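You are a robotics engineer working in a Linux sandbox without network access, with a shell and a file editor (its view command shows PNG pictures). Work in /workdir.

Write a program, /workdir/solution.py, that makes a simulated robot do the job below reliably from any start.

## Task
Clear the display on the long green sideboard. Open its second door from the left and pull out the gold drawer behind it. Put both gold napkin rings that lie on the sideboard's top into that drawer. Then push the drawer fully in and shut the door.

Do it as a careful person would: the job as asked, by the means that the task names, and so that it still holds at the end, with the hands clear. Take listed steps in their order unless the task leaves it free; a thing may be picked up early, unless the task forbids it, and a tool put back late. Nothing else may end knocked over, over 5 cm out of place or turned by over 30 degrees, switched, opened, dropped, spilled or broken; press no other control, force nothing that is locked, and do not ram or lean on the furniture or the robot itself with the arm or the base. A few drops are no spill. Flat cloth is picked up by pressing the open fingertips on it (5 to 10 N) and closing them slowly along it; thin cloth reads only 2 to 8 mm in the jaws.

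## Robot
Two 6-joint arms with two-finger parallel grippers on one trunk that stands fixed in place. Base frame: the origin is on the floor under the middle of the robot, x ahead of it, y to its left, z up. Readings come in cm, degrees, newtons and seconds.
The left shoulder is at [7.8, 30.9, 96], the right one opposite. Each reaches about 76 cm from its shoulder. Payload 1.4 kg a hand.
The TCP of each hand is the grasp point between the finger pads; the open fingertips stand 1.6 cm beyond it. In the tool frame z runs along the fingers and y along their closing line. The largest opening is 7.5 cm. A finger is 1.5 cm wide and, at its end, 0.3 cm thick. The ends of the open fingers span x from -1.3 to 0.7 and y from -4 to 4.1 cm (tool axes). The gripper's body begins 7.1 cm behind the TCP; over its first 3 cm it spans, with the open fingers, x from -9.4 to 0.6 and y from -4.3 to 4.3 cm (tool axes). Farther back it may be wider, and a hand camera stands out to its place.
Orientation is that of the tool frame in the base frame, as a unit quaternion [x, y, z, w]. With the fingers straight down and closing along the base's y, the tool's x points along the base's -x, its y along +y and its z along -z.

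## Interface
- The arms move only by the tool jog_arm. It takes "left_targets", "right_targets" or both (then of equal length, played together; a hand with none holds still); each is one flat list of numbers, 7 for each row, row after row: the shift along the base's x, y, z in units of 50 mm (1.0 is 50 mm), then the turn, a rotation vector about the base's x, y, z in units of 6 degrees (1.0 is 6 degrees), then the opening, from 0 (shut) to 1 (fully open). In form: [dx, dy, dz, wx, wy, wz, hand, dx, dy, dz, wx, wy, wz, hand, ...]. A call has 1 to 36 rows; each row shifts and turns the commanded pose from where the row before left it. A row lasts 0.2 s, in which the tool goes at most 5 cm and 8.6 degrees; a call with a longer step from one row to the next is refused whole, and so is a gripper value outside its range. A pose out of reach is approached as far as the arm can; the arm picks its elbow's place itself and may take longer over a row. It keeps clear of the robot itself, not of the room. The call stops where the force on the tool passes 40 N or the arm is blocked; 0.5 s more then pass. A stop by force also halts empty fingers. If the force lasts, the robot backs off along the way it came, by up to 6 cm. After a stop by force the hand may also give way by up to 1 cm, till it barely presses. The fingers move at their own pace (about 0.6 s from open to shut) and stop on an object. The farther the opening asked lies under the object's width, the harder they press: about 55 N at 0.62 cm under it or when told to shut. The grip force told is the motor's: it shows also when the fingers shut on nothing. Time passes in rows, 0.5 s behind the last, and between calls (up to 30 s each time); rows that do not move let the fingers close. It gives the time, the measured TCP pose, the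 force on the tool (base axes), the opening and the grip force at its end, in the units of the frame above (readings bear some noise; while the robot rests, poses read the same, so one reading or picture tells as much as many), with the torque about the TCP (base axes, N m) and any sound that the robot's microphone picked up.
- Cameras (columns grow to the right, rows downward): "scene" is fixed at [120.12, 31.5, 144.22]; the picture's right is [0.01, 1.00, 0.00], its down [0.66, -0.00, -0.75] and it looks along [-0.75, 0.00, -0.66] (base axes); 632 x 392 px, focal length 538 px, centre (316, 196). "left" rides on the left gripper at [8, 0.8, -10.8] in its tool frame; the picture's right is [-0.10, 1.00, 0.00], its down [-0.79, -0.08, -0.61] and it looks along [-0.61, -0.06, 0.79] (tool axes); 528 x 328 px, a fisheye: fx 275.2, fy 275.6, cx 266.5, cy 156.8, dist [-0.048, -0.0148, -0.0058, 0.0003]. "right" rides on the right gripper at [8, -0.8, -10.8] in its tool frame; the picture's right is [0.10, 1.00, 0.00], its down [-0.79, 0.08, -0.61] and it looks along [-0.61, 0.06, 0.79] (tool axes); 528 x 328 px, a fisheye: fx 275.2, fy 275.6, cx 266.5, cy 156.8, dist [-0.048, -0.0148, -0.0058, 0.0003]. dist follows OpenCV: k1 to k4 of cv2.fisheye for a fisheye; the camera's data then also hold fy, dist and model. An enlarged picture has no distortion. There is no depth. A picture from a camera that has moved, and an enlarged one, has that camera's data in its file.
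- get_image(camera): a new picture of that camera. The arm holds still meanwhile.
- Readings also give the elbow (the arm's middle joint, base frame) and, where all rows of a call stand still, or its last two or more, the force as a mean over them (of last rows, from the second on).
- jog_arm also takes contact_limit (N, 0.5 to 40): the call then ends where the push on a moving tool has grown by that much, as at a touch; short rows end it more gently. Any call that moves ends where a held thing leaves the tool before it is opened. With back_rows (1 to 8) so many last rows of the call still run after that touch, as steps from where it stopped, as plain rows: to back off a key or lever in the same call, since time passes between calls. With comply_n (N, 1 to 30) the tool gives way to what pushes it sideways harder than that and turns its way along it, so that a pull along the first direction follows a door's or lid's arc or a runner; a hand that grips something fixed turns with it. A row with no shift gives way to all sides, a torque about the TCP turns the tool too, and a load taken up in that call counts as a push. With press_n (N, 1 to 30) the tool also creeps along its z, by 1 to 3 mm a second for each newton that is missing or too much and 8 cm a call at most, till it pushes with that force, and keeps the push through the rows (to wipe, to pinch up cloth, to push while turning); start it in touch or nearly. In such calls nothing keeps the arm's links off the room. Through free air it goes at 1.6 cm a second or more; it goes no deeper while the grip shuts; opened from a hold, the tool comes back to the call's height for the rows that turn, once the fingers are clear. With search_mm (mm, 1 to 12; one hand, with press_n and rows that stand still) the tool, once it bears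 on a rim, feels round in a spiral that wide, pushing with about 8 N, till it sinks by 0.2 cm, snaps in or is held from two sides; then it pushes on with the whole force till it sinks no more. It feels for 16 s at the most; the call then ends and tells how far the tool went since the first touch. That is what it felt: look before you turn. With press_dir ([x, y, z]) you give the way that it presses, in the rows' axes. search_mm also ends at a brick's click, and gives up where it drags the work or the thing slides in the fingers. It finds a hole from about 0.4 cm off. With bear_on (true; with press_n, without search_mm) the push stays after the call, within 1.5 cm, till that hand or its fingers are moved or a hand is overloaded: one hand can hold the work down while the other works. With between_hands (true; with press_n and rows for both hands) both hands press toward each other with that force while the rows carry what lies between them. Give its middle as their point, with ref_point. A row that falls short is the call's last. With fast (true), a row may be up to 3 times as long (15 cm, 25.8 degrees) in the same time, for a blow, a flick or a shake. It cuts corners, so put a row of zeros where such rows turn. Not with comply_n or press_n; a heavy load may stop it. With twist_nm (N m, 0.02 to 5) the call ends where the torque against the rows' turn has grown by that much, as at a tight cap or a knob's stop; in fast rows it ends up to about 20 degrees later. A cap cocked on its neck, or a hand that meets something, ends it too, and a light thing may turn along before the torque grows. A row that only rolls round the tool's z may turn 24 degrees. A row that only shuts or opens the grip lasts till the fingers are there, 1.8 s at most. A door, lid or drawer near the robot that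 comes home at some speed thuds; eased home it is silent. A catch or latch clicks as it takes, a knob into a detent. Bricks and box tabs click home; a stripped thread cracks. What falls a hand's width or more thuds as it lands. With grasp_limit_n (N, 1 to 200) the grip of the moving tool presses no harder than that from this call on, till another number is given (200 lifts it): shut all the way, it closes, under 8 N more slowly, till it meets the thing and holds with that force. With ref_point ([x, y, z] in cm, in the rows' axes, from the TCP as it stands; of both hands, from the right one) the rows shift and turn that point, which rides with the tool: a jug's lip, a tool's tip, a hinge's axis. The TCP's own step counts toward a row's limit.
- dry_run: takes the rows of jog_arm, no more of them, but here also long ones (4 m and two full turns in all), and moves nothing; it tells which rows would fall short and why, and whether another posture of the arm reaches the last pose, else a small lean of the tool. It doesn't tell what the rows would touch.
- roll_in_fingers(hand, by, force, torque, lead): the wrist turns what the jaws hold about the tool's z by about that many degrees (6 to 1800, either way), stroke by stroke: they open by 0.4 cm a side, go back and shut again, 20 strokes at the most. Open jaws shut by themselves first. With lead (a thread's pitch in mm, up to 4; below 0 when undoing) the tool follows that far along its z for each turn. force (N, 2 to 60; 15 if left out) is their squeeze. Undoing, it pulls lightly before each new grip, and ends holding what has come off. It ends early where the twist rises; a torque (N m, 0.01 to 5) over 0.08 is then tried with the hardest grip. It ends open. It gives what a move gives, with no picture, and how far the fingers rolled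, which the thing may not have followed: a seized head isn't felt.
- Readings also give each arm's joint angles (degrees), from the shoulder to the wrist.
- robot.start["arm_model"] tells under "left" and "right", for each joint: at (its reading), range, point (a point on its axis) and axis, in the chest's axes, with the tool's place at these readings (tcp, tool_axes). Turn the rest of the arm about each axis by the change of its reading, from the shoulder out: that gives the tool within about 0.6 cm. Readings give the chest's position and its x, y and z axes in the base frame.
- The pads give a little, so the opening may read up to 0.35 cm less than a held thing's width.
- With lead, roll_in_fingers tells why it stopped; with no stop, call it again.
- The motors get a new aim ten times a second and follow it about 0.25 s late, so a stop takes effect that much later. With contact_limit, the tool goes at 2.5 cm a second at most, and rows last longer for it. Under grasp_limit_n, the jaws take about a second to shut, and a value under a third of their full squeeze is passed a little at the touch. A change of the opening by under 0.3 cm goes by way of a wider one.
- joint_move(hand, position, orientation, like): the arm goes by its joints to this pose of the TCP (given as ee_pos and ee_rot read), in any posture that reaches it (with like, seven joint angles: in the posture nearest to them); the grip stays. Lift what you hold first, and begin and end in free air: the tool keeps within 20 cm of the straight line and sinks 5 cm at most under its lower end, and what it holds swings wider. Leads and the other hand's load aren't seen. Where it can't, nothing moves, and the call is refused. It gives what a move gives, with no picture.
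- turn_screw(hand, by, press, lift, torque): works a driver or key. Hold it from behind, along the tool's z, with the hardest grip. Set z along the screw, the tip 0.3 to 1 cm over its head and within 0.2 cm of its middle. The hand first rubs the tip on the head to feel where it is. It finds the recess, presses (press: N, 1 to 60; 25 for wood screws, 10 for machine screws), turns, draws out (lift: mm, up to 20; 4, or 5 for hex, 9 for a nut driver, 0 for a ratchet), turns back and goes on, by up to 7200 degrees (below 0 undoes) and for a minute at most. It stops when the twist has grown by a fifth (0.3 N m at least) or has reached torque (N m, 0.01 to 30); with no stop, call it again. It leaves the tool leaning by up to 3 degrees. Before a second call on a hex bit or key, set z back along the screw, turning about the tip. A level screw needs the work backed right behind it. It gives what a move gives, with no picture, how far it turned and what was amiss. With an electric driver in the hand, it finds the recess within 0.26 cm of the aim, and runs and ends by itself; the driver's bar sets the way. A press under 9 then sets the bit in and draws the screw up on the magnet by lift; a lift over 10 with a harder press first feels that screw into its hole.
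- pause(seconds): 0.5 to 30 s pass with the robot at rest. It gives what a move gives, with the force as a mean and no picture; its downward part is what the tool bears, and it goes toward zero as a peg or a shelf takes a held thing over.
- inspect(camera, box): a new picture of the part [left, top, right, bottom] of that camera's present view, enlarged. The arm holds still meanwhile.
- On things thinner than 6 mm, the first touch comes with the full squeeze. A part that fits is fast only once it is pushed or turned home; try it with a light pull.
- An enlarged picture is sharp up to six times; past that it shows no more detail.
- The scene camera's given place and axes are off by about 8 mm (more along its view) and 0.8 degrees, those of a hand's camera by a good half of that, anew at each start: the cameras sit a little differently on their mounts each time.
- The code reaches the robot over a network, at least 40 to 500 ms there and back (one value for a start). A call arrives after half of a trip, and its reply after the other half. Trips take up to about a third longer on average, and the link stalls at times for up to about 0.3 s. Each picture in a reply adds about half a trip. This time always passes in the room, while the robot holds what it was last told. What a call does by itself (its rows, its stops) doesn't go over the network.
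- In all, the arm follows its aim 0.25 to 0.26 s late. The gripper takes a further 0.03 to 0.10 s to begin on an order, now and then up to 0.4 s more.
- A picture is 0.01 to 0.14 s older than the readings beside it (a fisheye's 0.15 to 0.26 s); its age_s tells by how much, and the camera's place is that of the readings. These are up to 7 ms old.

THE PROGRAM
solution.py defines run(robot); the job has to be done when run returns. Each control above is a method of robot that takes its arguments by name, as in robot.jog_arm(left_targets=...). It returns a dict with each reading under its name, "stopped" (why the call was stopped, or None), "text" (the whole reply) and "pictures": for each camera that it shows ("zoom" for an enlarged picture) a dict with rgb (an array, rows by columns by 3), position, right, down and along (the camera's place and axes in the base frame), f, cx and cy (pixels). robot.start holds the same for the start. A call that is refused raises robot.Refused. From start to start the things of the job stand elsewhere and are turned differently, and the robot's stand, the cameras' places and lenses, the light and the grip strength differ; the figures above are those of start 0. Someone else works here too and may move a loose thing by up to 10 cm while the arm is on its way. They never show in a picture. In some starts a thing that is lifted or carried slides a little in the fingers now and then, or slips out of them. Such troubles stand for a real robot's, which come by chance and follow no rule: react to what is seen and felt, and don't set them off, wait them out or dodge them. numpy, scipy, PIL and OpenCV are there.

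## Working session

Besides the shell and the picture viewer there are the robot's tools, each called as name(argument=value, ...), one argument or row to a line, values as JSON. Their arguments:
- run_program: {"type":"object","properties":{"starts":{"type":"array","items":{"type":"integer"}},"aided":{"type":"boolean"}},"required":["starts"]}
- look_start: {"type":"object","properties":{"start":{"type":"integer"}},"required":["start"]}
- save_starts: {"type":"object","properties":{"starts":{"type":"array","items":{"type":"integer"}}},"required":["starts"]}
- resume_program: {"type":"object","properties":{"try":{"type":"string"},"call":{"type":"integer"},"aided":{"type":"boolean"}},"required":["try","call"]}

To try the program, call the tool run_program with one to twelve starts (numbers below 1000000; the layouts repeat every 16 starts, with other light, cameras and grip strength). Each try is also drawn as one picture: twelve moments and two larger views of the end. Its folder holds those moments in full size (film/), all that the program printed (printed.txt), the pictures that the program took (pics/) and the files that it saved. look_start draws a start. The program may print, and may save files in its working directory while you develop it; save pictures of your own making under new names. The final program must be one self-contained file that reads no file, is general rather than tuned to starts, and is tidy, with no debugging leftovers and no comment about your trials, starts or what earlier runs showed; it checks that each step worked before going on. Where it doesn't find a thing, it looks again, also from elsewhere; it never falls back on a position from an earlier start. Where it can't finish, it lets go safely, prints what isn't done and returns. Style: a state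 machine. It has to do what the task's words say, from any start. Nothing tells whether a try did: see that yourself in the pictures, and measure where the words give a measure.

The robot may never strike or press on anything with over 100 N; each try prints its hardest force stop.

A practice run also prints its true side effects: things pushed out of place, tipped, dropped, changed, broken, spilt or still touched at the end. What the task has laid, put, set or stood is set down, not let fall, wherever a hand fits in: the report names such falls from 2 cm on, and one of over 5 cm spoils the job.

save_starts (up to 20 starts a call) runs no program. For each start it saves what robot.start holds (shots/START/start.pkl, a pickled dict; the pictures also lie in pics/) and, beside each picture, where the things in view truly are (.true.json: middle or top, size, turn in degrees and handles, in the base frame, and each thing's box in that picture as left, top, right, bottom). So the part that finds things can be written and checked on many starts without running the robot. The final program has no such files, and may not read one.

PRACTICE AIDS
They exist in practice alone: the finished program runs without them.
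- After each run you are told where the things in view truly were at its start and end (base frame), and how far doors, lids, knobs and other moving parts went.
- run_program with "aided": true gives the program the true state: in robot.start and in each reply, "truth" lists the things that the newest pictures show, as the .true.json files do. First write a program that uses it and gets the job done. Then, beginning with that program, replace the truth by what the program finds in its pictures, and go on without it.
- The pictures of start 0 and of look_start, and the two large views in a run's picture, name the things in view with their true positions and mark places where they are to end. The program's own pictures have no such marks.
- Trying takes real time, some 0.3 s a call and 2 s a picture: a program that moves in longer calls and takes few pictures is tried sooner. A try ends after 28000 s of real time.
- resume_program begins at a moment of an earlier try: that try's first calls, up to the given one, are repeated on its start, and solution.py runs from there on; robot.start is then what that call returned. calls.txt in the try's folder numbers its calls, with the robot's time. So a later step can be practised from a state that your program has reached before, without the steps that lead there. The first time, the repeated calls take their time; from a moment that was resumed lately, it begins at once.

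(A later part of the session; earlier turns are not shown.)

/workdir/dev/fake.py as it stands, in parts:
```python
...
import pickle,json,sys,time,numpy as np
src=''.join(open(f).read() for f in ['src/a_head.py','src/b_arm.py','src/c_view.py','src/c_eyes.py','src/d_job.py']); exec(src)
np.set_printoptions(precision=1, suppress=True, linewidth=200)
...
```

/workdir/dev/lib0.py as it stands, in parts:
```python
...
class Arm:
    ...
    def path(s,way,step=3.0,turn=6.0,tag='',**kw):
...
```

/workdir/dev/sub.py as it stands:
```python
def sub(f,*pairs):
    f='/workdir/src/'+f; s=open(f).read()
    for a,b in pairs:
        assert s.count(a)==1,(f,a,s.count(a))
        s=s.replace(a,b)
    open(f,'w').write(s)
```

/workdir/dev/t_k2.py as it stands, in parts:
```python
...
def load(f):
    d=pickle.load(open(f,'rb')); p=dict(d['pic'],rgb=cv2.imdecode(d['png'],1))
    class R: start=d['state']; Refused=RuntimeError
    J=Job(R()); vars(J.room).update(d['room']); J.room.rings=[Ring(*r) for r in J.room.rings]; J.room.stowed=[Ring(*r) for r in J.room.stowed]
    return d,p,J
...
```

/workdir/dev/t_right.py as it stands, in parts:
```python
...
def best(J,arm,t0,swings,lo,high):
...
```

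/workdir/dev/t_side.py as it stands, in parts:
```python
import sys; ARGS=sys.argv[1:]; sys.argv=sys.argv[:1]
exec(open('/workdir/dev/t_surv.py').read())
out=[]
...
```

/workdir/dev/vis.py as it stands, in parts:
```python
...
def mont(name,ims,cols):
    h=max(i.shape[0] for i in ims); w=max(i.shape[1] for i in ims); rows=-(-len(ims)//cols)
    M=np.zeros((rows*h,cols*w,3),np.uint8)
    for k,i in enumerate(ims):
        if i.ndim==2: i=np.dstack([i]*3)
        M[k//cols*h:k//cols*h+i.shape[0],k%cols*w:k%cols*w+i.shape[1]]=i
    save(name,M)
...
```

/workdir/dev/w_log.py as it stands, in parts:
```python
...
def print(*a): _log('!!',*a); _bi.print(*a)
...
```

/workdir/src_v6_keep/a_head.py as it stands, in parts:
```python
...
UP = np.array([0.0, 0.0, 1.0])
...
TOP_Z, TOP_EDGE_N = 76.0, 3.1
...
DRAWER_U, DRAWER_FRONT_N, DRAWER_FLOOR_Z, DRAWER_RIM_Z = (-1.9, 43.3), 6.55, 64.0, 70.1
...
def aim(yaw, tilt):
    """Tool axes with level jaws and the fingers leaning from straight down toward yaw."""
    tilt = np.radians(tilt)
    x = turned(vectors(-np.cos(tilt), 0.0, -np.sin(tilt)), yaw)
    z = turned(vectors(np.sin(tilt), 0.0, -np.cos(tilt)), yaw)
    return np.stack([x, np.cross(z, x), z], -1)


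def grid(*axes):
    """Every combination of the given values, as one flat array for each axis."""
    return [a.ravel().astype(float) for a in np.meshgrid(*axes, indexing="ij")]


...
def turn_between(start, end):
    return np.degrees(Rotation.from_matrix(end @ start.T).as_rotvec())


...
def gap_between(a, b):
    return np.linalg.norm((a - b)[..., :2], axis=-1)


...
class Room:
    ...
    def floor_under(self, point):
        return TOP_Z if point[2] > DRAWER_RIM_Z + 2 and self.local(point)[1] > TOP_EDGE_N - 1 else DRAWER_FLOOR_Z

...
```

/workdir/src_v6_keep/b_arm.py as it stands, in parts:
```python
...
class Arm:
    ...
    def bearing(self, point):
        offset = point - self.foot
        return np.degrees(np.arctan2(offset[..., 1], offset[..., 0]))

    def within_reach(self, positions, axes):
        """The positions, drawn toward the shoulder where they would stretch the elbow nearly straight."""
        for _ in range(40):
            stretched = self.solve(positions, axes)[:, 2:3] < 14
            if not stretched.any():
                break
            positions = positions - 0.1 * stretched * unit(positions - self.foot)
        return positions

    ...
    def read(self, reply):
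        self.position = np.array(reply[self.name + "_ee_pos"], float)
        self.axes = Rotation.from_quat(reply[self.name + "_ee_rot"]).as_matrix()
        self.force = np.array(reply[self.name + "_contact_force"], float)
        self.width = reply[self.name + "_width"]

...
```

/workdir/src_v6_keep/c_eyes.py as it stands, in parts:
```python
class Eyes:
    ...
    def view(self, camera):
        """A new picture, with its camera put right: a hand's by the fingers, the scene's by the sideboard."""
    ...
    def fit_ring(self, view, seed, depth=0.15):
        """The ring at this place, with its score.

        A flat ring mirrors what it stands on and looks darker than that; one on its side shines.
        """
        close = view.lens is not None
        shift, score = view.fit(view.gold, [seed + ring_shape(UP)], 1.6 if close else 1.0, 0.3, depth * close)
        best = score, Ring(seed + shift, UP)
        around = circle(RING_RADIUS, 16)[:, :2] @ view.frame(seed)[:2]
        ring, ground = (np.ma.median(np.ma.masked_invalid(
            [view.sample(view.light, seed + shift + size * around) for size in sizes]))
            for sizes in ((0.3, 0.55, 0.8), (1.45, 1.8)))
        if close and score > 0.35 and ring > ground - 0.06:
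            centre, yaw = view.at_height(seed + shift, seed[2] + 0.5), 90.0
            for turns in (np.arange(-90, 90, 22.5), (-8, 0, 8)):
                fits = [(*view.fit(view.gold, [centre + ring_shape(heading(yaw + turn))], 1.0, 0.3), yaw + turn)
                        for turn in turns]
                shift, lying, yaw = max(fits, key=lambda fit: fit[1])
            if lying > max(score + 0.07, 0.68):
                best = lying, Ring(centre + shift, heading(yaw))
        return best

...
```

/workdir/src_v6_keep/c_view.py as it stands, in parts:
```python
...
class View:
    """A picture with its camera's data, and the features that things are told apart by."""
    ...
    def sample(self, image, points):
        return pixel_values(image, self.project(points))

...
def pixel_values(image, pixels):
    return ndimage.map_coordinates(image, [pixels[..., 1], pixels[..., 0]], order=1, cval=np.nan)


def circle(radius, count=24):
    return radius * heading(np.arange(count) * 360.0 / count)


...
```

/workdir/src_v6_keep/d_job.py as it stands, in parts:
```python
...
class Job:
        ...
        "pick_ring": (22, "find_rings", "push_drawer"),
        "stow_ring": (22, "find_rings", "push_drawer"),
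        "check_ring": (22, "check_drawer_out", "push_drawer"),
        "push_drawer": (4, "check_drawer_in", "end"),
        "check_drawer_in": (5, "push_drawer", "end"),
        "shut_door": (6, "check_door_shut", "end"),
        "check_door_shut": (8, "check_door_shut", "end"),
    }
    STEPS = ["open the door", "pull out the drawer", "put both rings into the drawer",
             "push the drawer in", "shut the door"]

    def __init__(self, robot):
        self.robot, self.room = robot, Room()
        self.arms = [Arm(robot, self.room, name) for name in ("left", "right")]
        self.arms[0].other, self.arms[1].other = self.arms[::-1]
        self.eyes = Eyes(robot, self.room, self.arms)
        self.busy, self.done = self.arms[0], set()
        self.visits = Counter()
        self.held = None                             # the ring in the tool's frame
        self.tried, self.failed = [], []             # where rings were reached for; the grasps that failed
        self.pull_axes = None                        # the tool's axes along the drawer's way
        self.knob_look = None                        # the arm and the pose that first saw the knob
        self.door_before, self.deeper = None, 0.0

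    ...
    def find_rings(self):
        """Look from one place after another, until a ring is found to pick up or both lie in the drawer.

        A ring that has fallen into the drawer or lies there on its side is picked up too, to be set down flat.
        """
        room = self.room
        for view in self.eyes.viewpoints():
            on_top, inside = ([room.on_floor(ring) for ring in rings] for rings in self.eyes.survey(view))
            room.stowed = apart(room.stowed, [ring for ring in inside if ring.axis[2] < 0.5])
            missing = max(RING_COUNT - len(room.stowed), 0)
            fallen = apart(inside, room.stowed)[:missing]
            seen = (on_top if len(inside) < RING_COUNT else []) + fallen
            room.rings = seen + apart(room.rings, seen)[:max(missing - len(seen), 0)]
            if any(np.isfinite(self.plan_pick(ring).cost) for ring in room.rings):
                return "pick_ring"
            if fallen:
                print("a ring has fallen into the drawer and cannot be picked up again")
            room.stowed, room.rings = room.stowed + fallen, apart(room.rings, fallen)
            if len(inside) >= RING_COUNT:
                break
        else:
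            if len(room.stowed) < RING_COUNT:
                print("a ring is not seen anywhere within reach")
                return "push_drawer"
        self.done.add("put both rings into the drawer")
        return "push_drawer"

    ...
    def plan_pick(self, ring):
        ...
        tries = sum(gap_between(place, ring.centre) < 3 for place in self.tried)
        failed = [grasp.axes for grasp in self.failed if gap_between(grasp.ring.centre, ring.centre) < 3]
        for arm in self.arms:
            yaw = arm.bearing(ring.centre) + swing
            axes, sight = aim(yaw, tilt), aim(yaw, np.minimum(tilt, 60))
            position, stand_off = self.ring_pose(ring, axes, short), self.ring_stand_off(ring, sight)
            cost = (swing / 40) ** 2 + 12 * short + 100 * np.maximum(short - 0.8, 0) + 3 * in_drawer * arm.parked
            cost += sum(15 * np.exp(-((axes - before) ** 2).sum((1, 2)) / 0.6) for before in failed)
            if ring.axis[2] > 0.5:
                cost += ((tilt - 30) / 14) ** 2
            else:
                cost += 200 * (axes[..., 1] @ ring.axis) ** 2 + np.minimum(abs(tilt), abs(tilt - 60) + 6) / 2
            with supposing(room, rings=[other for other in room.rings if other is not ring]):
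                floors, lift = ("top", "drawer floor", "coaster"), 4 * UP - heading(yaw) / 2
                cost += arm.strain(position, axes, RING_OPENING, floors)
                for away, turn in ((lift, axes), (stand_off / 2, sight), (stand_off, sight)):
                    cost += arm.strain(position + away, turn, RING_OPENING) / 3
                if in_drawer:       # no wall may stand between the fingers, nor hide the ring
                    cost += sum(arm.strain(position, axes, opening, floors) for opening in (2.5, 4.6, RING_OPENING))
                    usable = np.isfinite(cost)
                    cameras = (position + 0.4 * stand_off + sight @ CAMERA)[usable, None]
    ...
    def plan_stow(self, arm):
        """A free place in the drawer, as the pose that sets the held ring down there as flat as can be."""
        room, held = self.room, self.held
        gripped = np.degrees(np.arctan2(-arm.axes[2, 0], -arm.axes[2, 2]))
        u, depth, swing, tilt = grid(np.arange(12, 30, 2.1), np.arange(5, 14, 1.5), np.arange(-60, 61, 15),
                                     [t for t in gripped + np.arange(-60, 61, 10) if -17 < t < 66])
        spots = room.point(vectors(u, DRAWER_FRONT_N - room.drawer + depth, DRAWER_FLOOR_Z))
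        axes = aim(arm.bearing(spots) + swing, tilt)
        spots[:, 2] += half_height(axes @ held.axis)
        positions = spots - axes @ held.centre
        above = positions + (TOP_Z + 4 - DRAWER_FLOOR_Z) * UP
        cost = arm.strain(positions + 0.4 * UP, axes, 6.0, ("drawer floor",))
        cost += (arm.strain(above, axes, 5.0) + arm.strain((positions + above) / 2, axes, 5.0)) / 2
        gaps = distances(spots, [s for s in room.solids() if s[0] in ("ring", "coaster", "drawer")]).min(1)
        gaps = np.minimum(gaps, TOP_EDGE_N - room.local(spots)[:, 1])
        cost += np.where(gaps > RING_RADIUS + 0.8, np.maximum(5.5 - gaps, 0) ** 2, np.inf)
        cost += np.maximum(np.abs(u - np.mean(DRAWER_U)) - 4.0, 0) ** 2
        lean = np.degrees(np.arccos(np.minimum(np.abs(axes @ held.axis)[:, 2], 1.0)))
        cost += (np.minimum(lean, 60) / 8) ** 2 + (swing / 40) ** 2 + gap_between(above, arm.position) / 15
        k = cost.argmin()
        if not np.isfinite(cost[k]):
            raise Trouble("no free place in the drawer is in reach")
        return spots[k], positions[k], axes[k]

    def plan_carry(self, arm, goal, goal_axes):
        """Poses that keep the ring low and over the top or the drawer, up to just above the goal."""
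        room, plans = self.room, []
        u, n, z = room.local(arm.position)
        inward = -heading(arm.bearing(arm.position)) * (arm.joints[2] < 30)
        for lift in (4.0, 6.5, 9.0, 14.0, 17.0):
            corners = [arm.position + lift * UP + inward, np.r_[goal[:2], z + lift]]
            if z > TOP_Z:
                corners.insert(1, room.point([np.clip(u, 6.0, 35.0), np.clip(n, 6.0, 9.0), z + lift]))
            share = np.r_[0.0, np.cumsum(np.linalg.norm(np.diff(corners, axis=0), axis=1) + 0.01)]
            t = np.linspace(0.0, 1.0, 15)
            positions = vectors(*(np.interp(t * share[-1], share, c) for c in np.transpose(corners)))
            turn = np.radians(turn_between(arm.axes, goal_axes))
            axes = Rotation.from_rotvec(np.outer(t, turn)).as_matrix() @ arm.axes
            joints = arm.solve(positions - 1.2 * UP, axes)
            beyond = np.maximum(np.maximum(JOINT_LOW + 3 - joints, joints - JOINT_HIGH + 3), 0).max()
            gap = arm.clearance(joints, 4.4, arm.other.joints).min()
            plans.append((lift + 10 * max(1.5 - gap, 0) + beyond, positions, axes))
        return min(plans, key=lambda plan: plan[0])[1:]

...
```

```bash
cd /workdir && cat > /tmp/an.py <<'E'
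import pickle,numpy as np,os
D=sum((pickle.load(open(f'/tmp/side_{t}.pkl','rb')) for t in 'ab'),[])
print('no seed',[(d['f'][5:40],d['side']) for d in D if d['seed'] is None and d['side']])
D=[d for d in D if d['seed'] is not None]
def row(d): return '%-48s fl%d score %.2f lying %.2f b %5.2f hi %5.2f d %2.0f p %3.0f %3.0f %s'%(d['f'][5:53],d['floor'],d['score'],d['lying'],d['b'],d['hi'],d['dist'],*d['p'],'SIDE' if d['score']>.35 and d['b']>-.06 and d['lying']>max(d['score']+.07,.68) else '')
print('--- truly on side',sum(d['side'] for d in D))
for d in D:
    if d['side']: print(row(d))
for fl in (64,76):
    F=[d for d in D if not d['side'] and d['floor']==fl]
    print('--- flat',fl,len(F),np.nanpercentile([d['b'] for d in F],[5,50,90,97,99]).round(2))
    for d in sorted([d for d in F if d['b']>-.15 and max(d['score'],d['lying'])>.5],key=lambda d:-d['b'])[:16]: print(row(d))
E
python3 /tmp/an.py
```

```text
no seed []
--- truly on side 89
034_start3/v133_check_ring.pkl                   fl64 score 0.71 lying 0.80 b -0.07 hi  0.27 d 28 p 261  85 
034_start3/v135_find_rings.pkl                   fl64 score 0.68 lying 0.75 b -0.11 hi  0.24 d 28 p 261  84 
034_start3/v139_pick_ring.pkl                    fl64 score 0.61 lying 0.57 b -0.52 hi -0.21 d 17 p 263  25 
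034_start3/v143_pick_ring.pkl                    fl64 score 0.51 lying 0.68 b -0.35 hi  0.06 d 13 p 312  81 
034_start3/v153_check_ring.pkl                   fl64 score 0.69 lying 0.86 b  0.38 hi  0.52 d 30 p 216  96 SIDE
034_start3/v155_find_rings.pkl                   fl64 score 0.67 lying 0.86 b  0.37 hi  0.51 d 30 p 216  95 SIDE
034_start3/v159_pick_ring.pkl                    fl64 score 0.66 lying 0.72 b  0.92 hi  1.12 d 22 p 263  66 
034_start3/v162_pick_ring.pkl                    fl64 score 0.71 lying 0.72 b  0.39 hi  0.80 d 21 p 254  74 
034_start3/v166_pick_ring.pkl                    fl64 score 0.65 lying 0.71 b  0.18 hi  0.62 d 16 p 263 101 
034_start3/v176_check_ring.pkl                   fl64 score 0.50 lying 0.81 b  0.34 hi  0.49 d 27 p 273  79 SIDE
034_start3/v178_find_rings.pkl                   fl64 score 0.51 lying 0.82 b  0.30 hi  0.51 d 27 p 267  79 SIDE
034_start3/v182_pick_ring.pkl                    fl64 score 0.69 lying 0.80 b  0.51 hi  0.79 d 22 p 252  59 SIDE
034_start3/v186_pick_ring.pkl                    fl64 score 0.74 lying 0.85 b  0.37 hi  0.69 d 18 p 263  98 SIDE
035_start2/v131_pick_ring.pkl                    fl64 score 0.59 lying 0.68 b  0.56 hi  0.83 d 22 p 229  54 SIDE
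035_start2/v134_pick_ring.pkl                    fl64 score 0.62 lying 0.69 b  0.58 hi  0.97 d 23 p 258  81 SIDE
035_start2/v138_pick_ring.pkl                    fl64 score 0.57 lying 0.69 b  0.27 hi  0.49 d 18 p 260 116 SIDE
035_start751021/v098_find_rings.pkl              fl64 score 0.44 lying 0.46 b  0.57 hi  0.98 d 26 p 207   9 
035_start751021/v103_pick_ring.pkl               fl64 score 0.67 lying 0.80 b  0.24 hi  0.88 d 28 p 173 102 SIDE
035_start751021/v106_pick_ring.pkl               fl64 score 0.65 lying 0.67 b  0.11 hi  0.72 d 23 p 267  54 
035_start751021/v108_find_rings.pkl              fl64 score 0.62 lying 0.64 b  0.15 hi  0.74 d 23 p 266  55 
035_start751021/v111_pick_ring.pkl               fl64 score 0.69 lying 0.78 b  0.03 hi  0.79 d 27 p 147  93 SIDE
035_start751021/v115_pick_ring.pkl               fl64 score 0.65 lying 0.75 b -0.15 hi  0.01 d 23 p 138 123 
035_start751021/v125_check_ring.pkl              fl64 score 0.68 lying 0.81 b  0.63 hi  0.95 d 34 p 191 108 SIDE
035_start751021/v127_find_rings.pkl              fl64 score 0.67 lying 0.80 b  0.58 hi  0.94 d 34 p 191 108 SIDE
035_start751021/v131_pick_ring.pkl               fl64 score 0.39 lying 0.40 b  0.10 hi  0.23 d 22 p 260 100 
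035_start751021/v133_find_rings.pkl              fl64 score 0.40 lying 0.41 b  0.07 hi  0.21 d 22 p 260 100 
035_start751021/v139_pick_ring.pkl               fl64 score 0.51 lying 0.71 b  0.28 hi  0.81 d 23 p 261  57 SIDE
035_start751021/v143_pick_ring.pkl               fl64 score 0.33 lying 0.39 b  0.24 hi  0.30 d 22 p 295 100 
035_start751021/v145_find_rings.pkl              fl64 score 0.32 lying 0.38 b  0.22 hi  0.27 d 22 p 295 100 
035_start751021/v153_pick_ring.pkl               fl64 score 0.52 lying 0.70 b  0.28 hi  0.88 d 23 p 259  52 SIDE
035_start751021/v157_pick_ring.pkl               fl64 score 0.33 lying 0.38 b  0.22 hi  0.27 d 22 p 296 100 
035_start751021/v159_find_rings.pkl              fl64 score 0.33 lying 0.39 b  0.21 hi  0.28 d 22 p 296 100 
035_start751021/v167_pick_ring.pkl               fl64 score 0.53 lying 0.71 b  0.34 hi  0.90 d 23 p 260  53 SIDE
035_start751021/v171_pick_ring.pkl               fl64 score 0.32 lying 0.39 b  0.23 hi  0.30 d 22 p 298 100 
035_start751021/v173_find_rings.pkl              fl64 score 0.33 lying 0.39 b  0.27 hi  0.32 d 22 p 298 100 
035_start751021/v181_pick_ring.pkl               fl64 score 0.51 lying 0.70 b  0.35 hi  0.87 d 23 p 258  52 SIDE
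035_start751021/v183_find_rings.pkl              fl64 score 0.48 lying 0.71 b  0.33 hi  0.85 d 23 p 254  58 SIDE
035_start751021/v187_pick_ring.pkl               fl64 score 0.33 lying 0.40 b  0.23 hi  0.31 d 22 p 297  96 
035_start751021/v189_find_rings.pkl              fl64 score 0.33 lying 0.40 b  0.22 hi  0.30 d 22 p 297  96 
035_start751021/v197_pick_ring.pkl               fl64 score 0.54 lying 0.70 b  0.30 hi  0.78 d 23 p 263  56 SIDE
035_start751021/v199_find_rings.pkl              fl64 score 0.54 lying 0.70 b  0.28 hi  0.76 d 23 p 263  55 SIDE
035_start751021/v203_pick_ring.pkl               fl64 score 0.33 lying 0.40 b  0.23 hi  0.31 d 22 p 297  94 
035_start751021/v205_find_rings.pkl              fl64 score 0.33 lying 0.39 b  0.24 hi  0.32 d 22 p 297  95 
016_start18/v017_lay_ring.pkl                    fl76 score 0.62 lying 0.79 b  0.42 hi  0.65 d 28 p 271  66 SIDE
016_start18/v020_lay_ring.pkl                    fl76 score 0.64 lying 0.81 b  0.43 hi  0.65 d 29 p 274  73 SIDE
016_start18/v023_lay_ring.pkl                    fl76 score 0.69 lying 0.84 b  0.23 hi  0.38 d 30 p 263  74 SIDE
016_start18/v026_lay_ring.pkl                    fl76 score 0.64 lying 0.72 b  0.32 hi  0.65 d 29 p 251  69 SIDE
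016_start18/v028_find_rings.pkl                  fl76 score 0.63 lying 0.73 b  0.30 hi  0.63 d 29 p 251  69 SIDE
016_start18/v053_pick_ring.pkl                   fl76 score 0.62 lying 0.81 b  0.02 hi  0.34 d 21 p 241  82 SIDE
016_start18/v056_pick_ring.pkl                   fl76 score 0.75 lying 0.85 b  0.20 hi  0.50 d 21 p 259 107 SIDE
016_start18/v059_pick_ring.pkl                   fl76 score 0.72 lying 0.85 b  0.29 hi  0.54 d 18 p 260 122 SIDE
018_start28/v023_lay_ring.pkl                    fl64 score 0.62 lying 0.84 b  0.47 hi  0.61 d 28 p 271  69 SIDE
018_start28/v026_lay_ring.pkl                    fl64 score 0.65 lying 0.85 b  0.45 hi  0.59 d 28 p 272  68 SIDE
018_start28/v029_lay_ring.pkl                    fl64 score 0.59 lying 0.85 b  0.42 hi  0.60 d 28 p 265  70 SIDE
018_start28/v032_lay_ring.pkl                    fl64 score 0.56 lying 0.76 b  0.52 hi  0.77 d 28 p 260  68 SIDE
018_start28/v034_find_rings.pkl                  fl64 score 0.56 lying 0.76 b  0.52 hi  0.76 d 28 p 260  68 SIDE
035_start26/v113_pick_ring.pkl                   fl64 score 0.67 lying 0.84 b  0.24 hi  0.63 d 21 p 270  55 SIDE
035_start26/v124_pick_ring.pkl                   fl64 score 0.67 lying 0.70 b  0.40 hi  0.76 d 10 p 245  59 
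035_start26/v130_pick_ring.pkl                   fl64 score 0.72 lying 0.60 b -0.46 hi -0.21 d 15 p 273  30 
035_start26/v134_pick_ring.pkl                   fl64 score 0.66 lying 0.56 b -0.24 hi -0.05 d 10 p 262  80 
035_start26/v139_find_rings.pkl                  fl64 score 0.45 lying 0.77 b  0.64 hi  0.98 d 12 p 206  69 SIDE
035_start26/v143_find_rings.pkl                  fl64 score 0.91 lying 0.85 b -0.38 hi -0.24 d 22 p 288  64 
035_start26/v147_pick_ring.pkl                   fl64 score 0.62 lying 0.85 b  0.33 hi  0.57 d 24 p 191  82 SIDE
035_start26/v150_pick_ring.pkl                   fl64 score 0.57 lying 0.87 b  0.33 hi  0.50 d 20 p 180 122 SIDE
035_start26/v160_check_ring.pkl                  fl64 score 0.80 lying 0.87 b  0.22 hi  0.47 d 30 p 351  68 
035_start26/v162_find_rings.pkl                  fl64 score 0.79 lying 0.87 b  0.20 hi  0.46 d 30 p 351  68 SIDE
035_start26/v165_pick_ring.pkl                   fl64 score 0.83 lying 0.87 b  0.17 hi  0.41 d 23 p 278  74 
035_start26/v168_pick_ring.pkl                   fl64 score 0.63 lying 0.84 b  0.46 hi  0.66 d 22 p 275  66 SIDE
035_start26/v171_pick_ring.pkl                   fl64 score 0.76 lying 0.86 b  0.14 hi  0.39 d 23 p 259  78 SIDE
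035_start26/v175_pick_ring.pkl                   fl64 score 0.75 lying 0.87 b -0.05 hi  0.20 d 19 p 273 102 SIDE
035_start26/v187_check_ring.pkl                  fl64 score 0.84 lying 0.87 b -0.04 hi  0.36 d 30 p 263  88 
035_start26/v189_find_rings.pkl                  fl64 score 0.85 lying 0.87 b -0.02 hi  0.35 d 30 p 263  88 
046_start960922/v002_find_rings.pkl              fl64 score 0.68 lying 0.87 b  0.29 hi  0.59 d 29 p 193  88 SIDE
046_start960922/v005_pick_ring.pkl               fl64 score 0.70 lying 0.82 b  0.04 hi  0.61 d 22 p 258  41 SIDE
046_start960922/v010_pick_ring.pkl               fl64 score 0.56 lying 0.86 b  0.28 hi  0.43 d 18 p 255  85 SIDE
046_start960922/v023_check_ring.pkl              fl64 score 0.53 lying 0.65 b  0.63 hi  0.94 d 29 p 252  63 
046_start960922/v026_check_ring.pkl              fl64 score 0.49 lying 0.63 b  0.66 hi  0.95 d 30 p 200  70 
046_start960922/v029_check_ring.pkl              fl64 score 0.48 lying 0.56 b  0.50 hi  0.73 d 30 p 311  46 
046_start960922/v031_find_rings.pkl              fl64 score 0.46 lying 0.54 b  0.49 hi  0.72 d 30 p 311  45 
046_start960922/v036_pick_ring.pkl               fl64 score 0.47 lying 0.63 b  0.66 hi  1.00 d 23 p 245  56 
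046_start960922/v039_pick_ring.pkl               fl64 score 0.44 lying 0.62 b  0.69 hi  0.93 d 23 p 264  62 
046_start960922/v042_pick_ring.pkl               fl64 score 0.45 lying 0.59 b  0.58 hi  0.83 d 22 p 263  66 
046_start960922/v048_pick_ring.pkl               fl64 score 0.36 lying 0.44 b  0.43 hi  0.73 d 18 p 272 105 
046_start960922/v051_find_rings.pkl              fl64 score 0.47 lying 0.64 b  0.65 hi  0.90 d 24 p 264  35 
046_start960922/v056_pick_ring.pkl               fl64 score 0.46 lying 0.68 b  0.59 hi  1.01 d 23 p 249  56 SIDE
046_start960922/v059_pick_ring.pkl               fl64 score 0.48 lying 0.62 b  0.63 hi  0.84 d 23 p 262  60 
046_start960922/v062_pick_ring.pkl               fl64 score 0.47 lying 0.58 b  0.64 hi  0.86 d 23 p 266  60 
046_start960922/v065_pick_ring.pkl               fl64 score 0.47 lying 0.71 b  0.71 hi  1.05 d 22 p 264  49 SIDE
046_start960922/v067_find_rings.pkl              fl64 score 0.47 lying 0.70 b  0.69 hi  1.00 d 22 p 264  48 SIDE
--- flat 64 674 [-0.62 -0.51 -0.33 -0.    0.36]
034_start3/v159_pick_ring.pkl                    fl64 score 0.66 lying 0.72 b  0.90 hi  1.21 d 22 p 263  66 
034_start296010/v173_pick_ring.pkl               fl64 score 0.68 lying 0.61 b  0.69 hi  0.85 d 39 p 377 143 
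034_start296010/v132_find_rings.pkl              fl64 score 0.62 lying 0.53 b  0.58 hi  0.71 d 36 p 143 195 
034_start296010/v144_pick_ring.pkl               fl64 score 0.78 lying 0.78 b  0.49 hi  0.69 d 33 p  47  58 
034_start296010/v169_pick_ring.pkl               fl64 score 0.69 lying 0.65 b  0.43 hi  0.61 d 42 p 369 118 
034_start296010/v110_find_rings.pkl              fl64 score 0.77 lying 0.75 b  0.42 hi  0.61 d 40 p 115  58 
035_start26/v124_pick_ring.pkl                   fl64 score 0.43 lying 0.70 b  0.41 hi  0.54 d 17 p 276  84 SIDE
034_start296010/v166_pick_ring.pkl               fl64 score 0.39 lying 0.70 b  0.34 hi  0.40 d 43 p 201 184 SIDE
035_start2/v138_pick_ring.pkl                    fl64 score 0.57 lying 0.69 b  0.27 hi  0.50 d 22 p 260 116 SIDE
034_start296010/v208_find_rings.pkl              fl64 score 0.78 lying 0.79 b  0.25 hi  0.39 d 40 p 290 124 
034_start296010/v205_find_rings.pkl              fl64 score 0.76 lying 0.73 b  0.21 hi  0.41 d 51 p  83 175 
034_start296010/v121_pick_ring.pkl               fl64 score 0.65 lying 0.74 b  0.18 hi  0.33 d 41 p 160 153 SIDE
034_start296010/v196_find_rings.pkl              fl64 score 0.79 lying 0.81 b  0.07 hi  0.29 d 47 p  86  43 
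034_start3/v114_pick_ring.pkl                    fl64 score 0.73 lying 0.69 b  0.03 hi  0.29 d 21 p 269  48 
035_start1/v133_pick_ring.pkl                    fl64 score 0.88 lying 0.62 b -0.00 hi  0.07 d 17 p 263  78 
034_start296010/v158_pick_ring.pkl               fl64 score 0.75 lying 0.70 b -0.00 hi  0.21 d 43 p 314 151 
--- flat 76 287 [-0.64 -0.44 -0.28 -0.09  0.18]
019_start3/v061_find_rings.pkl                   fl76 score 0.34 lying 0.61 b  0.33 hi  0.45 d 37 p 273 271 
011_start26/v069_pick_ring.pkl                   fl76 score 0.74 lying 0.48 b  0.15 hi  0.77 d 15 p 270 103 
034_start751021/v088_find_rings.pkl              fl76 score 0.69 lying 0.60 b -0.11 hi  0.20 d 33 p 359 137 
013_start27/v061_pick_ring.pkl                   fl76 score 0.74 lying 0.45 b -0.14 hi  0.34 d 23 p 239 115 
```

```bash
cd /workdir && cat > dev/t_side2.py <<'E'
import sys; ARGS=sys.argv[1:]; sys.argv=sys.argv[:1]
exec(open('/workdir/dev/t_surv.py').read())
D=[d for d in sum((pickle.load(open(f'/tmp/side_{t}.pkl','rb')) for t in 'ab'),[]) if d['seed'] is not None]
sel=[d for d in D if (d['side'] and (d['lying']<.69 or d['b']<-.06)) or (not d['side'] and d['b']>-.06 and max(d['score'],d['lying'])>.5)]
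ims=[];last=None
for d in sel:
    key=(d['f'][:22],d['side'],round(d['score'],1),round(d['b'],1))
    if key==last: continue
    last=key
    x=load(d['f']); im=cv2.copyMakeBorder((255*(x['pic']['rgb']/255.)**.8).astype(np.uint8),80,80,80,80,0); u,v=np.clip(d['p'],0,[527,327]).astype(int)+80
    im=cv2.resize(im[v-66:v+66,u-66:u+66],None,fx=1.5,fy=1.5)
    cv2.putText(im,d['f'][5:8]+':'+d['f'][14:].split('/')[0]+':'+os.path.basename(d['f'])[1:4]+(' S' if d['side'] else ' F'),(2,12),0,.45,(255,255,0),1)
    cv2.putText(im,'%.2f %.2f %.2f'%(d['score'],d['lying'],d['b']),(2,190),0,.45,(255,255,0),1); ims.append(im)
print(len(ims)); mont('v/a.png',ims[:45],9)
E
python3 dev/t_side2.py
```

```text
45
```

View /workdir/v/a.png

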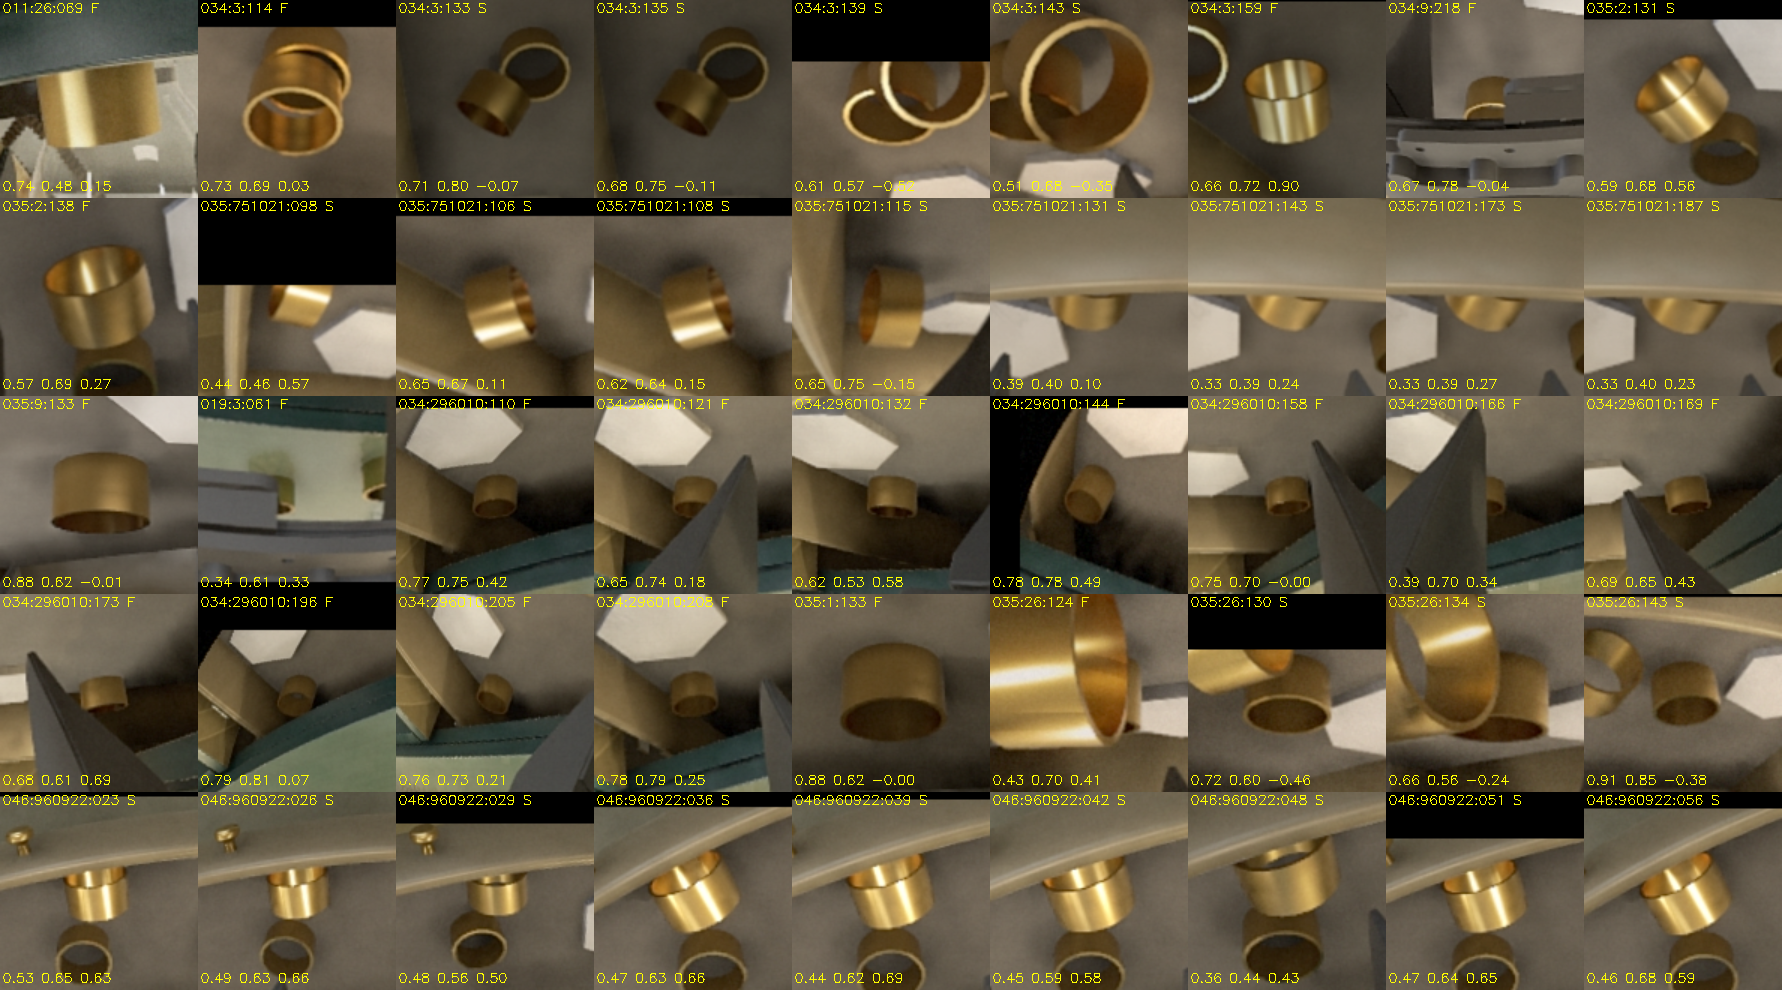

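```bash
cd /workdir && cat > dev/t_side3.py <<'E'
import sys; ARGS=sys.argv[1:]; sys.argv=sys.argv[:1]
exec(open('/workdir/dev/t_surv.py').read())
D=[d for d in sum((pickle.load(open(f'/tmp/side_{t}.pkl','rb')) for t in 'ab'),[]) if d['seed'] is not None]
for d in D:
    x=load(d['f']); V=View(x['pic']); r=275*2.2/np.linalg.norm(d['seed']-V.position); c=circle(r,16)[:,:2]
    g=lambda sizes:(lambda v:v[np.isfinite(v)] if np.isfinite(v).any() else np.zeros(1))(np.concatenate([pixel_values(V.light,d['p']+s*c) for s in sizes]))
    d['in']=np.percentile(g((.3,.55,.8)),[10,30,50,70,80,90]); d['out']=np.percentile(g((1.45,1.8)),[50,60,70,80,90])
pickle.dump(D,open('/tmp/side_all.pkl','wb'))
E
python3 dev/t_side3.py; cat > /tmp/an.py <<'E'
import pickle,numpy as np
D=pickle.load(open('/tmp/side_all.pkl','rb'))
bad=['034_start3/v159_pick_ring.pkl F','035_start2/v138_pick_ring.pkl F','035_start26/v124_pick_ring.pkl F','035_start26/v130_pick_ring.pkl S','035_start26/v134_pick_ring.pkl S','035_start26/v143_find_rings.pkl S','034_start3/v139_pick_ring.pkl S','034_start3/v143_pick_ring.pkl S']
D=[d for d in D if d['f'][5:]+(' S' if d['side'] else ' F') not in bad and max(d['score'],np.nan_to_num(d['lying']))>.55 and d['score']>.35]
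S=np.array([d['side'] for d in D]); I=np.array([d['in'] for d in D]); O=np.array([d['out'] for d in D]); sc=np.array([d['score'] for d in D]); ly=np.nan_to_num([d['lying'] for d in D]); b=np.array([d['b'] for d in D])
print(S.sum(),(~S).sum(),'old: miss',(S&~((b>-.06)&(ly>np.maximum(sc+.07,.68)))).sum(),'false',(~S&(b>-.06)&(ly>np.maximum(sc+.07,.68))).sum())
for i,pi in enumerate([10,30,50,70,80,90]):
  if pi<50: continue
  for o,po in enumerate([50,60,70,80,90]):
    f=I[:,i]-O[:,o]; best=[]
    for w in (.1,.15,.2,.3):
        z=np.where(ly>.55,ly-sc+w*f,-9)
        for th in np.arange(0,.2,.01): best.append(((S&(z<=th)).sum()+2*(~S&(z>th)).sum(),w,round(th,2),int((S&(z<=th)).sum()),int((~S&(z>th)).sum())))
    print(pi,po,'side5%% %.2f flat99%% %.2f'%(np.percentile(f[S],5),np.percentile(f[~S],99)),min(best)[1:],end=' | ')
  print()
f=I[:,4]-O[:,2]; z=np.where(ly>.55,ly-sc+.2*f,-9)
for k in np.argsort(-z*(~S)+9*S)[:8]: print('F',D[k]['f'][5:45],'%.2f %.2f f %.2f z %.2f'%(sc[k],ly[k],f[k],z[k]))
for k in np.argsort(z*S+9*~S)[:8]: print('S',D[k]['f'][5:45],'%.2f %.2f f %.2f z %.2f'%(sc[k],ly[k],f[k],z[k]))
E
python3 /tmp/an.py
```

```text
69 866 old: miss 22 false 3
50 50 side5% -0.06 flat99% 0.03 (0.2, np.float64(0.08), 9, 3) | 50 60 side5% -0.12 flat99% -0.06 (0.1, np.float64(0.02), 2, 6) | 50 70 side5% -0.16 flat99% -0.22 (0.3, np.float64(0.05), 8, 1) | 50 80 side5% -0.22 flat99% -0.31 (0.3, np.float64(0.02), 8, 1) | 50 90 side5% -0.41 flat99% -0.36 (0.3, np.float64(0.01), 9, 1) | 
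70 50 side5% 0.20 flat99% 0.25 (0.3, np.float64(0.18), 8, 2) | 70 60 side5% 0.15 flat99% 0.13 (0.1, np.float64(0.04), 0, 6) | 70 70 side5% 0.06 flat99% -0.06 (0.3, np.float64(0.12), 5, 1) | 70 80 side5% 0.02 flat99% -0.15 (0.3, np.float64(0.08), 5, 1) | 70 90 side5% -0.11 flat99% -0.21 (0.3, np.float64(0.06), 3, 1) | 
80 50 side5% 0.28 flat99% 0.39 (0.2, np.float64(0.16), 8, 2) | 80 60 side5% 0.23 flat99% 0.24 (0.2, np.float64(0.14), 7, 2) | 80 70 side5% 0.15 flat99% 0.09 (0.3, np.float64(0.15), 5, 1) | 80 80 side5% 0.11 flat99% 0.05 (0.3, np.float64(0.12), 5, 1) | 80 90 side5% 0.05 flat99% -0.00 (0.3, np.float64(0.09), 2, 2) | 
90 50 side5% 0.44 flat99% 0.61 (0.2, np.float64(0.18), 5, 2) | 90 60 side5% 0.41 flat99% 0.48 (0.2, np.float64(0.16), 5, 2) | 90 70 side5% 0.36 flat99% 0.36 (0.3, np.float64(0.16), 3, 2) | 90 80 side5% 0.32 flat99% 0.26 (0.3, np.float64(0.13), 1, 3) | 90 90 side5% 0.21 flat99% 0.23 (0.3, np.float64(0.12), 0, 3) | 
F 034_start296010/v166_pick_ring.pkl 0.39 0.70 f 0.21 z 0.35
F 019_start3/v061_find_rings.pkl 0.41 0.70 f -0.50 z 0.19
F 034_start3/v133_check_ring.pkl 0.71 0.80 f 0.13 z 0.12
F 034_start9/v218_pick_ring.pkl 0.67 0.78 f -0.01 z 0.11
F 034_start3/v135_find_rings.pkl 0.68 0.75 f 0.10 z 0.09
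F 034_start296010/v121_pick_ring.pkl 0.65 0.74 f 0.00 z 0.09
F 033_start130090/v074_pick_ring.pkl 0.70 0.75 f 0.18 z 0.08
F 042_start480006/v125_check_ring.pkl 0.49 0.56 f -0.26 z 0.01
S 035_start751021/v115_pick_ring.pkl 0.65 0.75 f -0.14 z 0.06
S 035_start26/v189_find_rings.pkl 0.85 0.87 f 0.31 z 0.09
S 035_start26/v187_check_ring.pkl 0.84 0.87 f 0.32 z 0.09
S 034_start3/v135_find_rings.pkl 0.68 0.75 f 0.10 z 0.09
S 035_start26/v165_pick_ring.pkl 0.83 0.87 f 0.39 z 0.11
S 034_start3/v133_check_ring.pkl 0.71 0.80 f 0.13 z 0.12
S 035_start751021/v106_pick_ring.pkl 0.65 0.67 f 0.55 z 0.12
S 035_start751021/v108_find_rings.pkl 0.62 0.64 f 0.58 z 0.14
```

```bash
cd /workdir && rm -rf src_v6_keep && python3 - <<'E'
exec(open('dev/sub.py').read())
sub('c_eyes.py',
('''        ring, ground = (np.ma.median(np.ma.masked_invalid(
            [view.sample(view.light, seed + shift + size * around) for size in sizes]))
            for sizes in ((0.3, 0.55, 0.8), (1.45, 1.8)))
        if close and score > 0.35 and ring > ground - 0.06:
''','''        values = np.array([view.sample(view.light, seed + shift + size * around)
                           for size in (0.3, 0.55, 0.8, 1.45, 1.8)])
        values = np.nan_to_num(values, nan=view.light.mean())
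        shine = np.percentile(values[:3], 75) - np.percentile(values[3:], 85)
        if close and score > 0.35 and shine > -0.2:
'''),
('''            if lying > max(score + 0.07, 0.68):
''','''            if lying > max(score + 0.08 - 0.3 * shine, 0.55):
'''))
sub('b_arm.py',
('''    def within_reach(self''','''    def attitude(self, position, axes):
        """How far these tool axes swing from the bearing of their position, and their tilt, as aim takes it."""
        swing = np.degrees(np.arctan2(-axes[0, 1], axes[1, 1])) - self.bearing(position)
        return (swing + 180) % 360 - 180, np.degrees(np.arctan2(-axes[2, 0], -axes[2, 2]))

    def within_reach(self'''))
sub('d_job.py',
('''"put both rings into the drawer",
             "push''','''"set both rings down in the drawer",
             "push'''),
('''        self.pull_axes = None    ''','''        self.left_fallen = False                     # whether a ring had to be left as it fell into the drawer
        self.pull_axes = None    '''),
('''            if fallen:
                print("a ring has fallen into the drawer and cannot be picked up again")
''','''            if fallen:
                print("a ring has fallen into the drawer and cannot be picked up again")
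                self.left_fallen = True
'''),
('''        self.done.add("put both rings into the drawer")
''','''        if not self.left_fallen:
            self.done.add("set both rings down in the drawer")
'''),
('''            if ring.axis[2] > 0.5:
                cost += ((tilt - 30) / 14) ** 2
            else:
                cost += 200 * (axes[..., 1] @ ring.axis) ** 2 + np.minimum(abs(tilt), abs(tilt - 60) + 6) / 2
''','''            cost += ((tilt - (30 if ring.axis[2] > 0.5 else 45)) / 14) ** 2 + 200 * (axes[..., 1] @ ring.axis) ** 2
'''),
('''        """A free place in the drawer, as the pose that sets the held ring down there as flat as can be."""
        room, held = self.room, self.held
        gripped = np.degrees(np.arctan2(-arm.axes[2, 0], -arm.axes[2, 2]))
        u, depth, swing, tilt = grid(np.arange(12, 30, 2.1), np.arange(5, 14, 1.5), np.arange(-60, 61, 15),
                                     [t for t in gripped + np.arange(-60, 61, 10) if -17 < t < 66])
''','''        """A free place in the drawer, as the pose that sets the held ring down there as flat as can be.

        A ring that was gripped on its side comes to lie flat only if it leans by clearly under 60 degrees.
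        """
        room, held = self.room, self.held
        gripped = arm.attitude(arm.position, arm.axes)[1]
        widest = 60 if abs(arm.axes[2] @ held.axis) > 0.5 else 120
        u, depth, swing, tilt = grid(np.arange(12, 30, 2.1), np.arange(5, 14, 1.5), np.arange(-widest, widest + 1, 15),
                                     [t for t in gripped + np.arange(-70, 71, 10) if -32 < t < 66])
'''),
('''        above = positions + (TOP_Z + 4 - DRAWER_FLOOR_Z) * UP
''','''        above = positions + max(room.floor_under(arm.position) + 4 - DRAWER_FLOOR_Z, 11) * UP
'''),
('''        cost += (np.minimum(lean, 60) / 8) ** 2 + (swing / 40) ** 2 + gap_between(above, arm.position) / 15
''','''        cost += np.where(lean < 52, (lean / 8) ** 2, 100) + (swing / 40) ** 2 + gap_between(above, arm.position) / 15
'''),
('''            turn = np.radians(turn_between(arm.axes, goal_axes))
            axes = Rotation.from_rotvec(np.outer(t, turn)).as_matrix() @ arm.axes
''','''            axes = aim(arm.bearing(positions) + swing, tilt)
'''),
('''        for lift in (4.0, 6.5, 9.0, 14.0, 17.0):
''','''        t = np.linspace(0.0, 1.0, 15)
        swing, tilt = np.linspace(arm.attitude(arm.position, arm.axes), arm.attitude(goal, goal_axes), len(t)).T
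        for lift in (4.0, 6.5, 9.0, 14.0, 17.0):
'''),
('''            t = np.linspace(0.0, 1.0, 15)
            positions = vectors''','''            positions = vectors'''),
)
E
grep -n "turn_between" src/*.py; awk 'length>120{print FILENAME": "FNR}' src/*.py; diff -r src src_v6 | head -120
```

```text
src/a_head.py:98:def turn_between(start, end):
diff -r src/b_arm.py src_v6/b_arm.py
77,81d76
<     def attitude(self, position, axes):
<         """How far these tool axes swing from the bearing of their position, and their tilt, as aim takes it."""
<         swing = np.degrees(np.arctan2(-axes[0, 1], axes[1, 1])) - self.bearing(position)
<         return (swing + 180) % 360 - 180, np.degrees(np.arctan2(-axes[2, 0], -axes[2, 2]))
< 
diff -r src/c_eyes.py src_v6/c_eyes.py
208,212c208,211
<         values = np.array([view.sample(view.light, seed + shift + size * around)
<                            for size in (0.3, 0.55, 0.8, 1.45, 1.8)])
<         values = np.nan_to_num(values, nan=view.light.mean())
<         shine = np.percentile(values[:3], 75) - np.percentile(values[3:], 85)
<         if close and score > 0.35 and shine > -0.2:
---
>         ring, ground = (np.ma.median(np.ma.masked_invalid(
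>             [view.sample(view.light, seed + shift + size * around) for size in sizes]))
>             for sizes in ((0.3, 0.55, 0.8), (1.45, 1.8)))
>         if close and score > 0.35 and ring > ground - 0.06:
218c217
<             if lying > max(score + 0.08 - 0.3 * shine, 0.55):
---
>             if lying > max(score + 0.07, 0.68):
diff -r src/d_job.py src_v6/d_job.py
26c26
<     STEPS = ["open the door", "pull out the drawer", "set both rings down in the drawer",
---
>     STEPS = ["open the door", "pull out the drawer", "put both rings into the drawer",
38d37
<         self.left_fallen = False                     # whether a ring had to be left as it fell into the drawer
448d446
<                 self.left_fallen = True
456,457c454
<         if not self.left_fallen:
<             self.done.add("set both rings down in the drawer")
---
>         self.done.add("put both rings into the drawer")
493c490,493
<             cost += ((tilt - (30 if ring.axis[2] > 0.5 else 45)) / 14) ** 2 + 200 * (axes[..., 1] @ ring.axis) ** 2
---
>             if ring.axis[2] > 0.5:
>                 cost += ((tilt - 30) / 14) ** 2
>             else:
>                 cost += 200 * (axes[..., 1] @ ring.axis) ** 2 + np.minimum(abs(tilt), abs(tilt - 60) + 6) / 2
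552,555c552
<         """A free place in the drawer, as the pose that sets the held ring down there as flat as can be.
< 
<         A ring that was gripped on its side comes to lie flat only if it leans by clearly under 60 degrees.
<         """
---
>         """A free place in the drawer, as the pose that sets the held ring down there as flat as can be."""
557,560c554,556
<         gripped = arm.attitude(arm.position, arm.axes)[1]
<         widest = 60 if abs(arm.axes[2] @ held.axis) > 0.5 else 120
<         u, depth, swing, tilt = grid(np.arange(12, 30, 2.1), np.arange(5, 14, 1.5), np.arange(-widest, widest + 1, 15),
<                                      [t for t in gripped + np.arange(-70, 71, 10) if -32 < t < 66])
---
>         gripped = np.degrees(np.arctan2(-arm.axes[2, 0], -arm.axes[2, 2]))
>         u, depth, swing, tilt = grid(np.arange(12, 30, 2.1), np.arange(5, 14, 1.5), np.arange(-60, 61, 15),
>                                      [t for t in gripped + np.arange(-60, 61, 10) if -17 < t < 66])
565c561
<         above = positions + max(room.floor_under(arm.position) + 4 - DRAWER_FLOOR_Z, 11) * UP
---
>         above = positions + (TOP_Z + 4 - DRAWER_FLOOR_Z) * UP
573c569
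<         cost += np.where(lean < 52, (lean / 8) ** 2, 100) + (swing / 40) ** 2 + gap_between(above, arm.position) / 15
---
>         cost += (np.minimum(lean, 60) / 8) ** 2 + (swing / 40) ** 2 + gap_between(above, arm.position) / 15
584,585d579
<         t = np.linspace(0.0, 1.0, 15)
<         swing, tilt = np.linspace(arm.attitude(arm.position, arm.axes), arm.attitude(goal, goal_axes), len(t)).T
590a585
>             t = np.linspace(0.0, 1.0, 15)
592c587,588
<             axes = aim(arm.bearing(positions) + swing, tilt)
---
>             turn = np.radians(turn_between(arm.axes, goal_axes))
>             axes = Rotation.from_rotvec(np.outer(t, turn)).as_matrix() @ arm.axes
```

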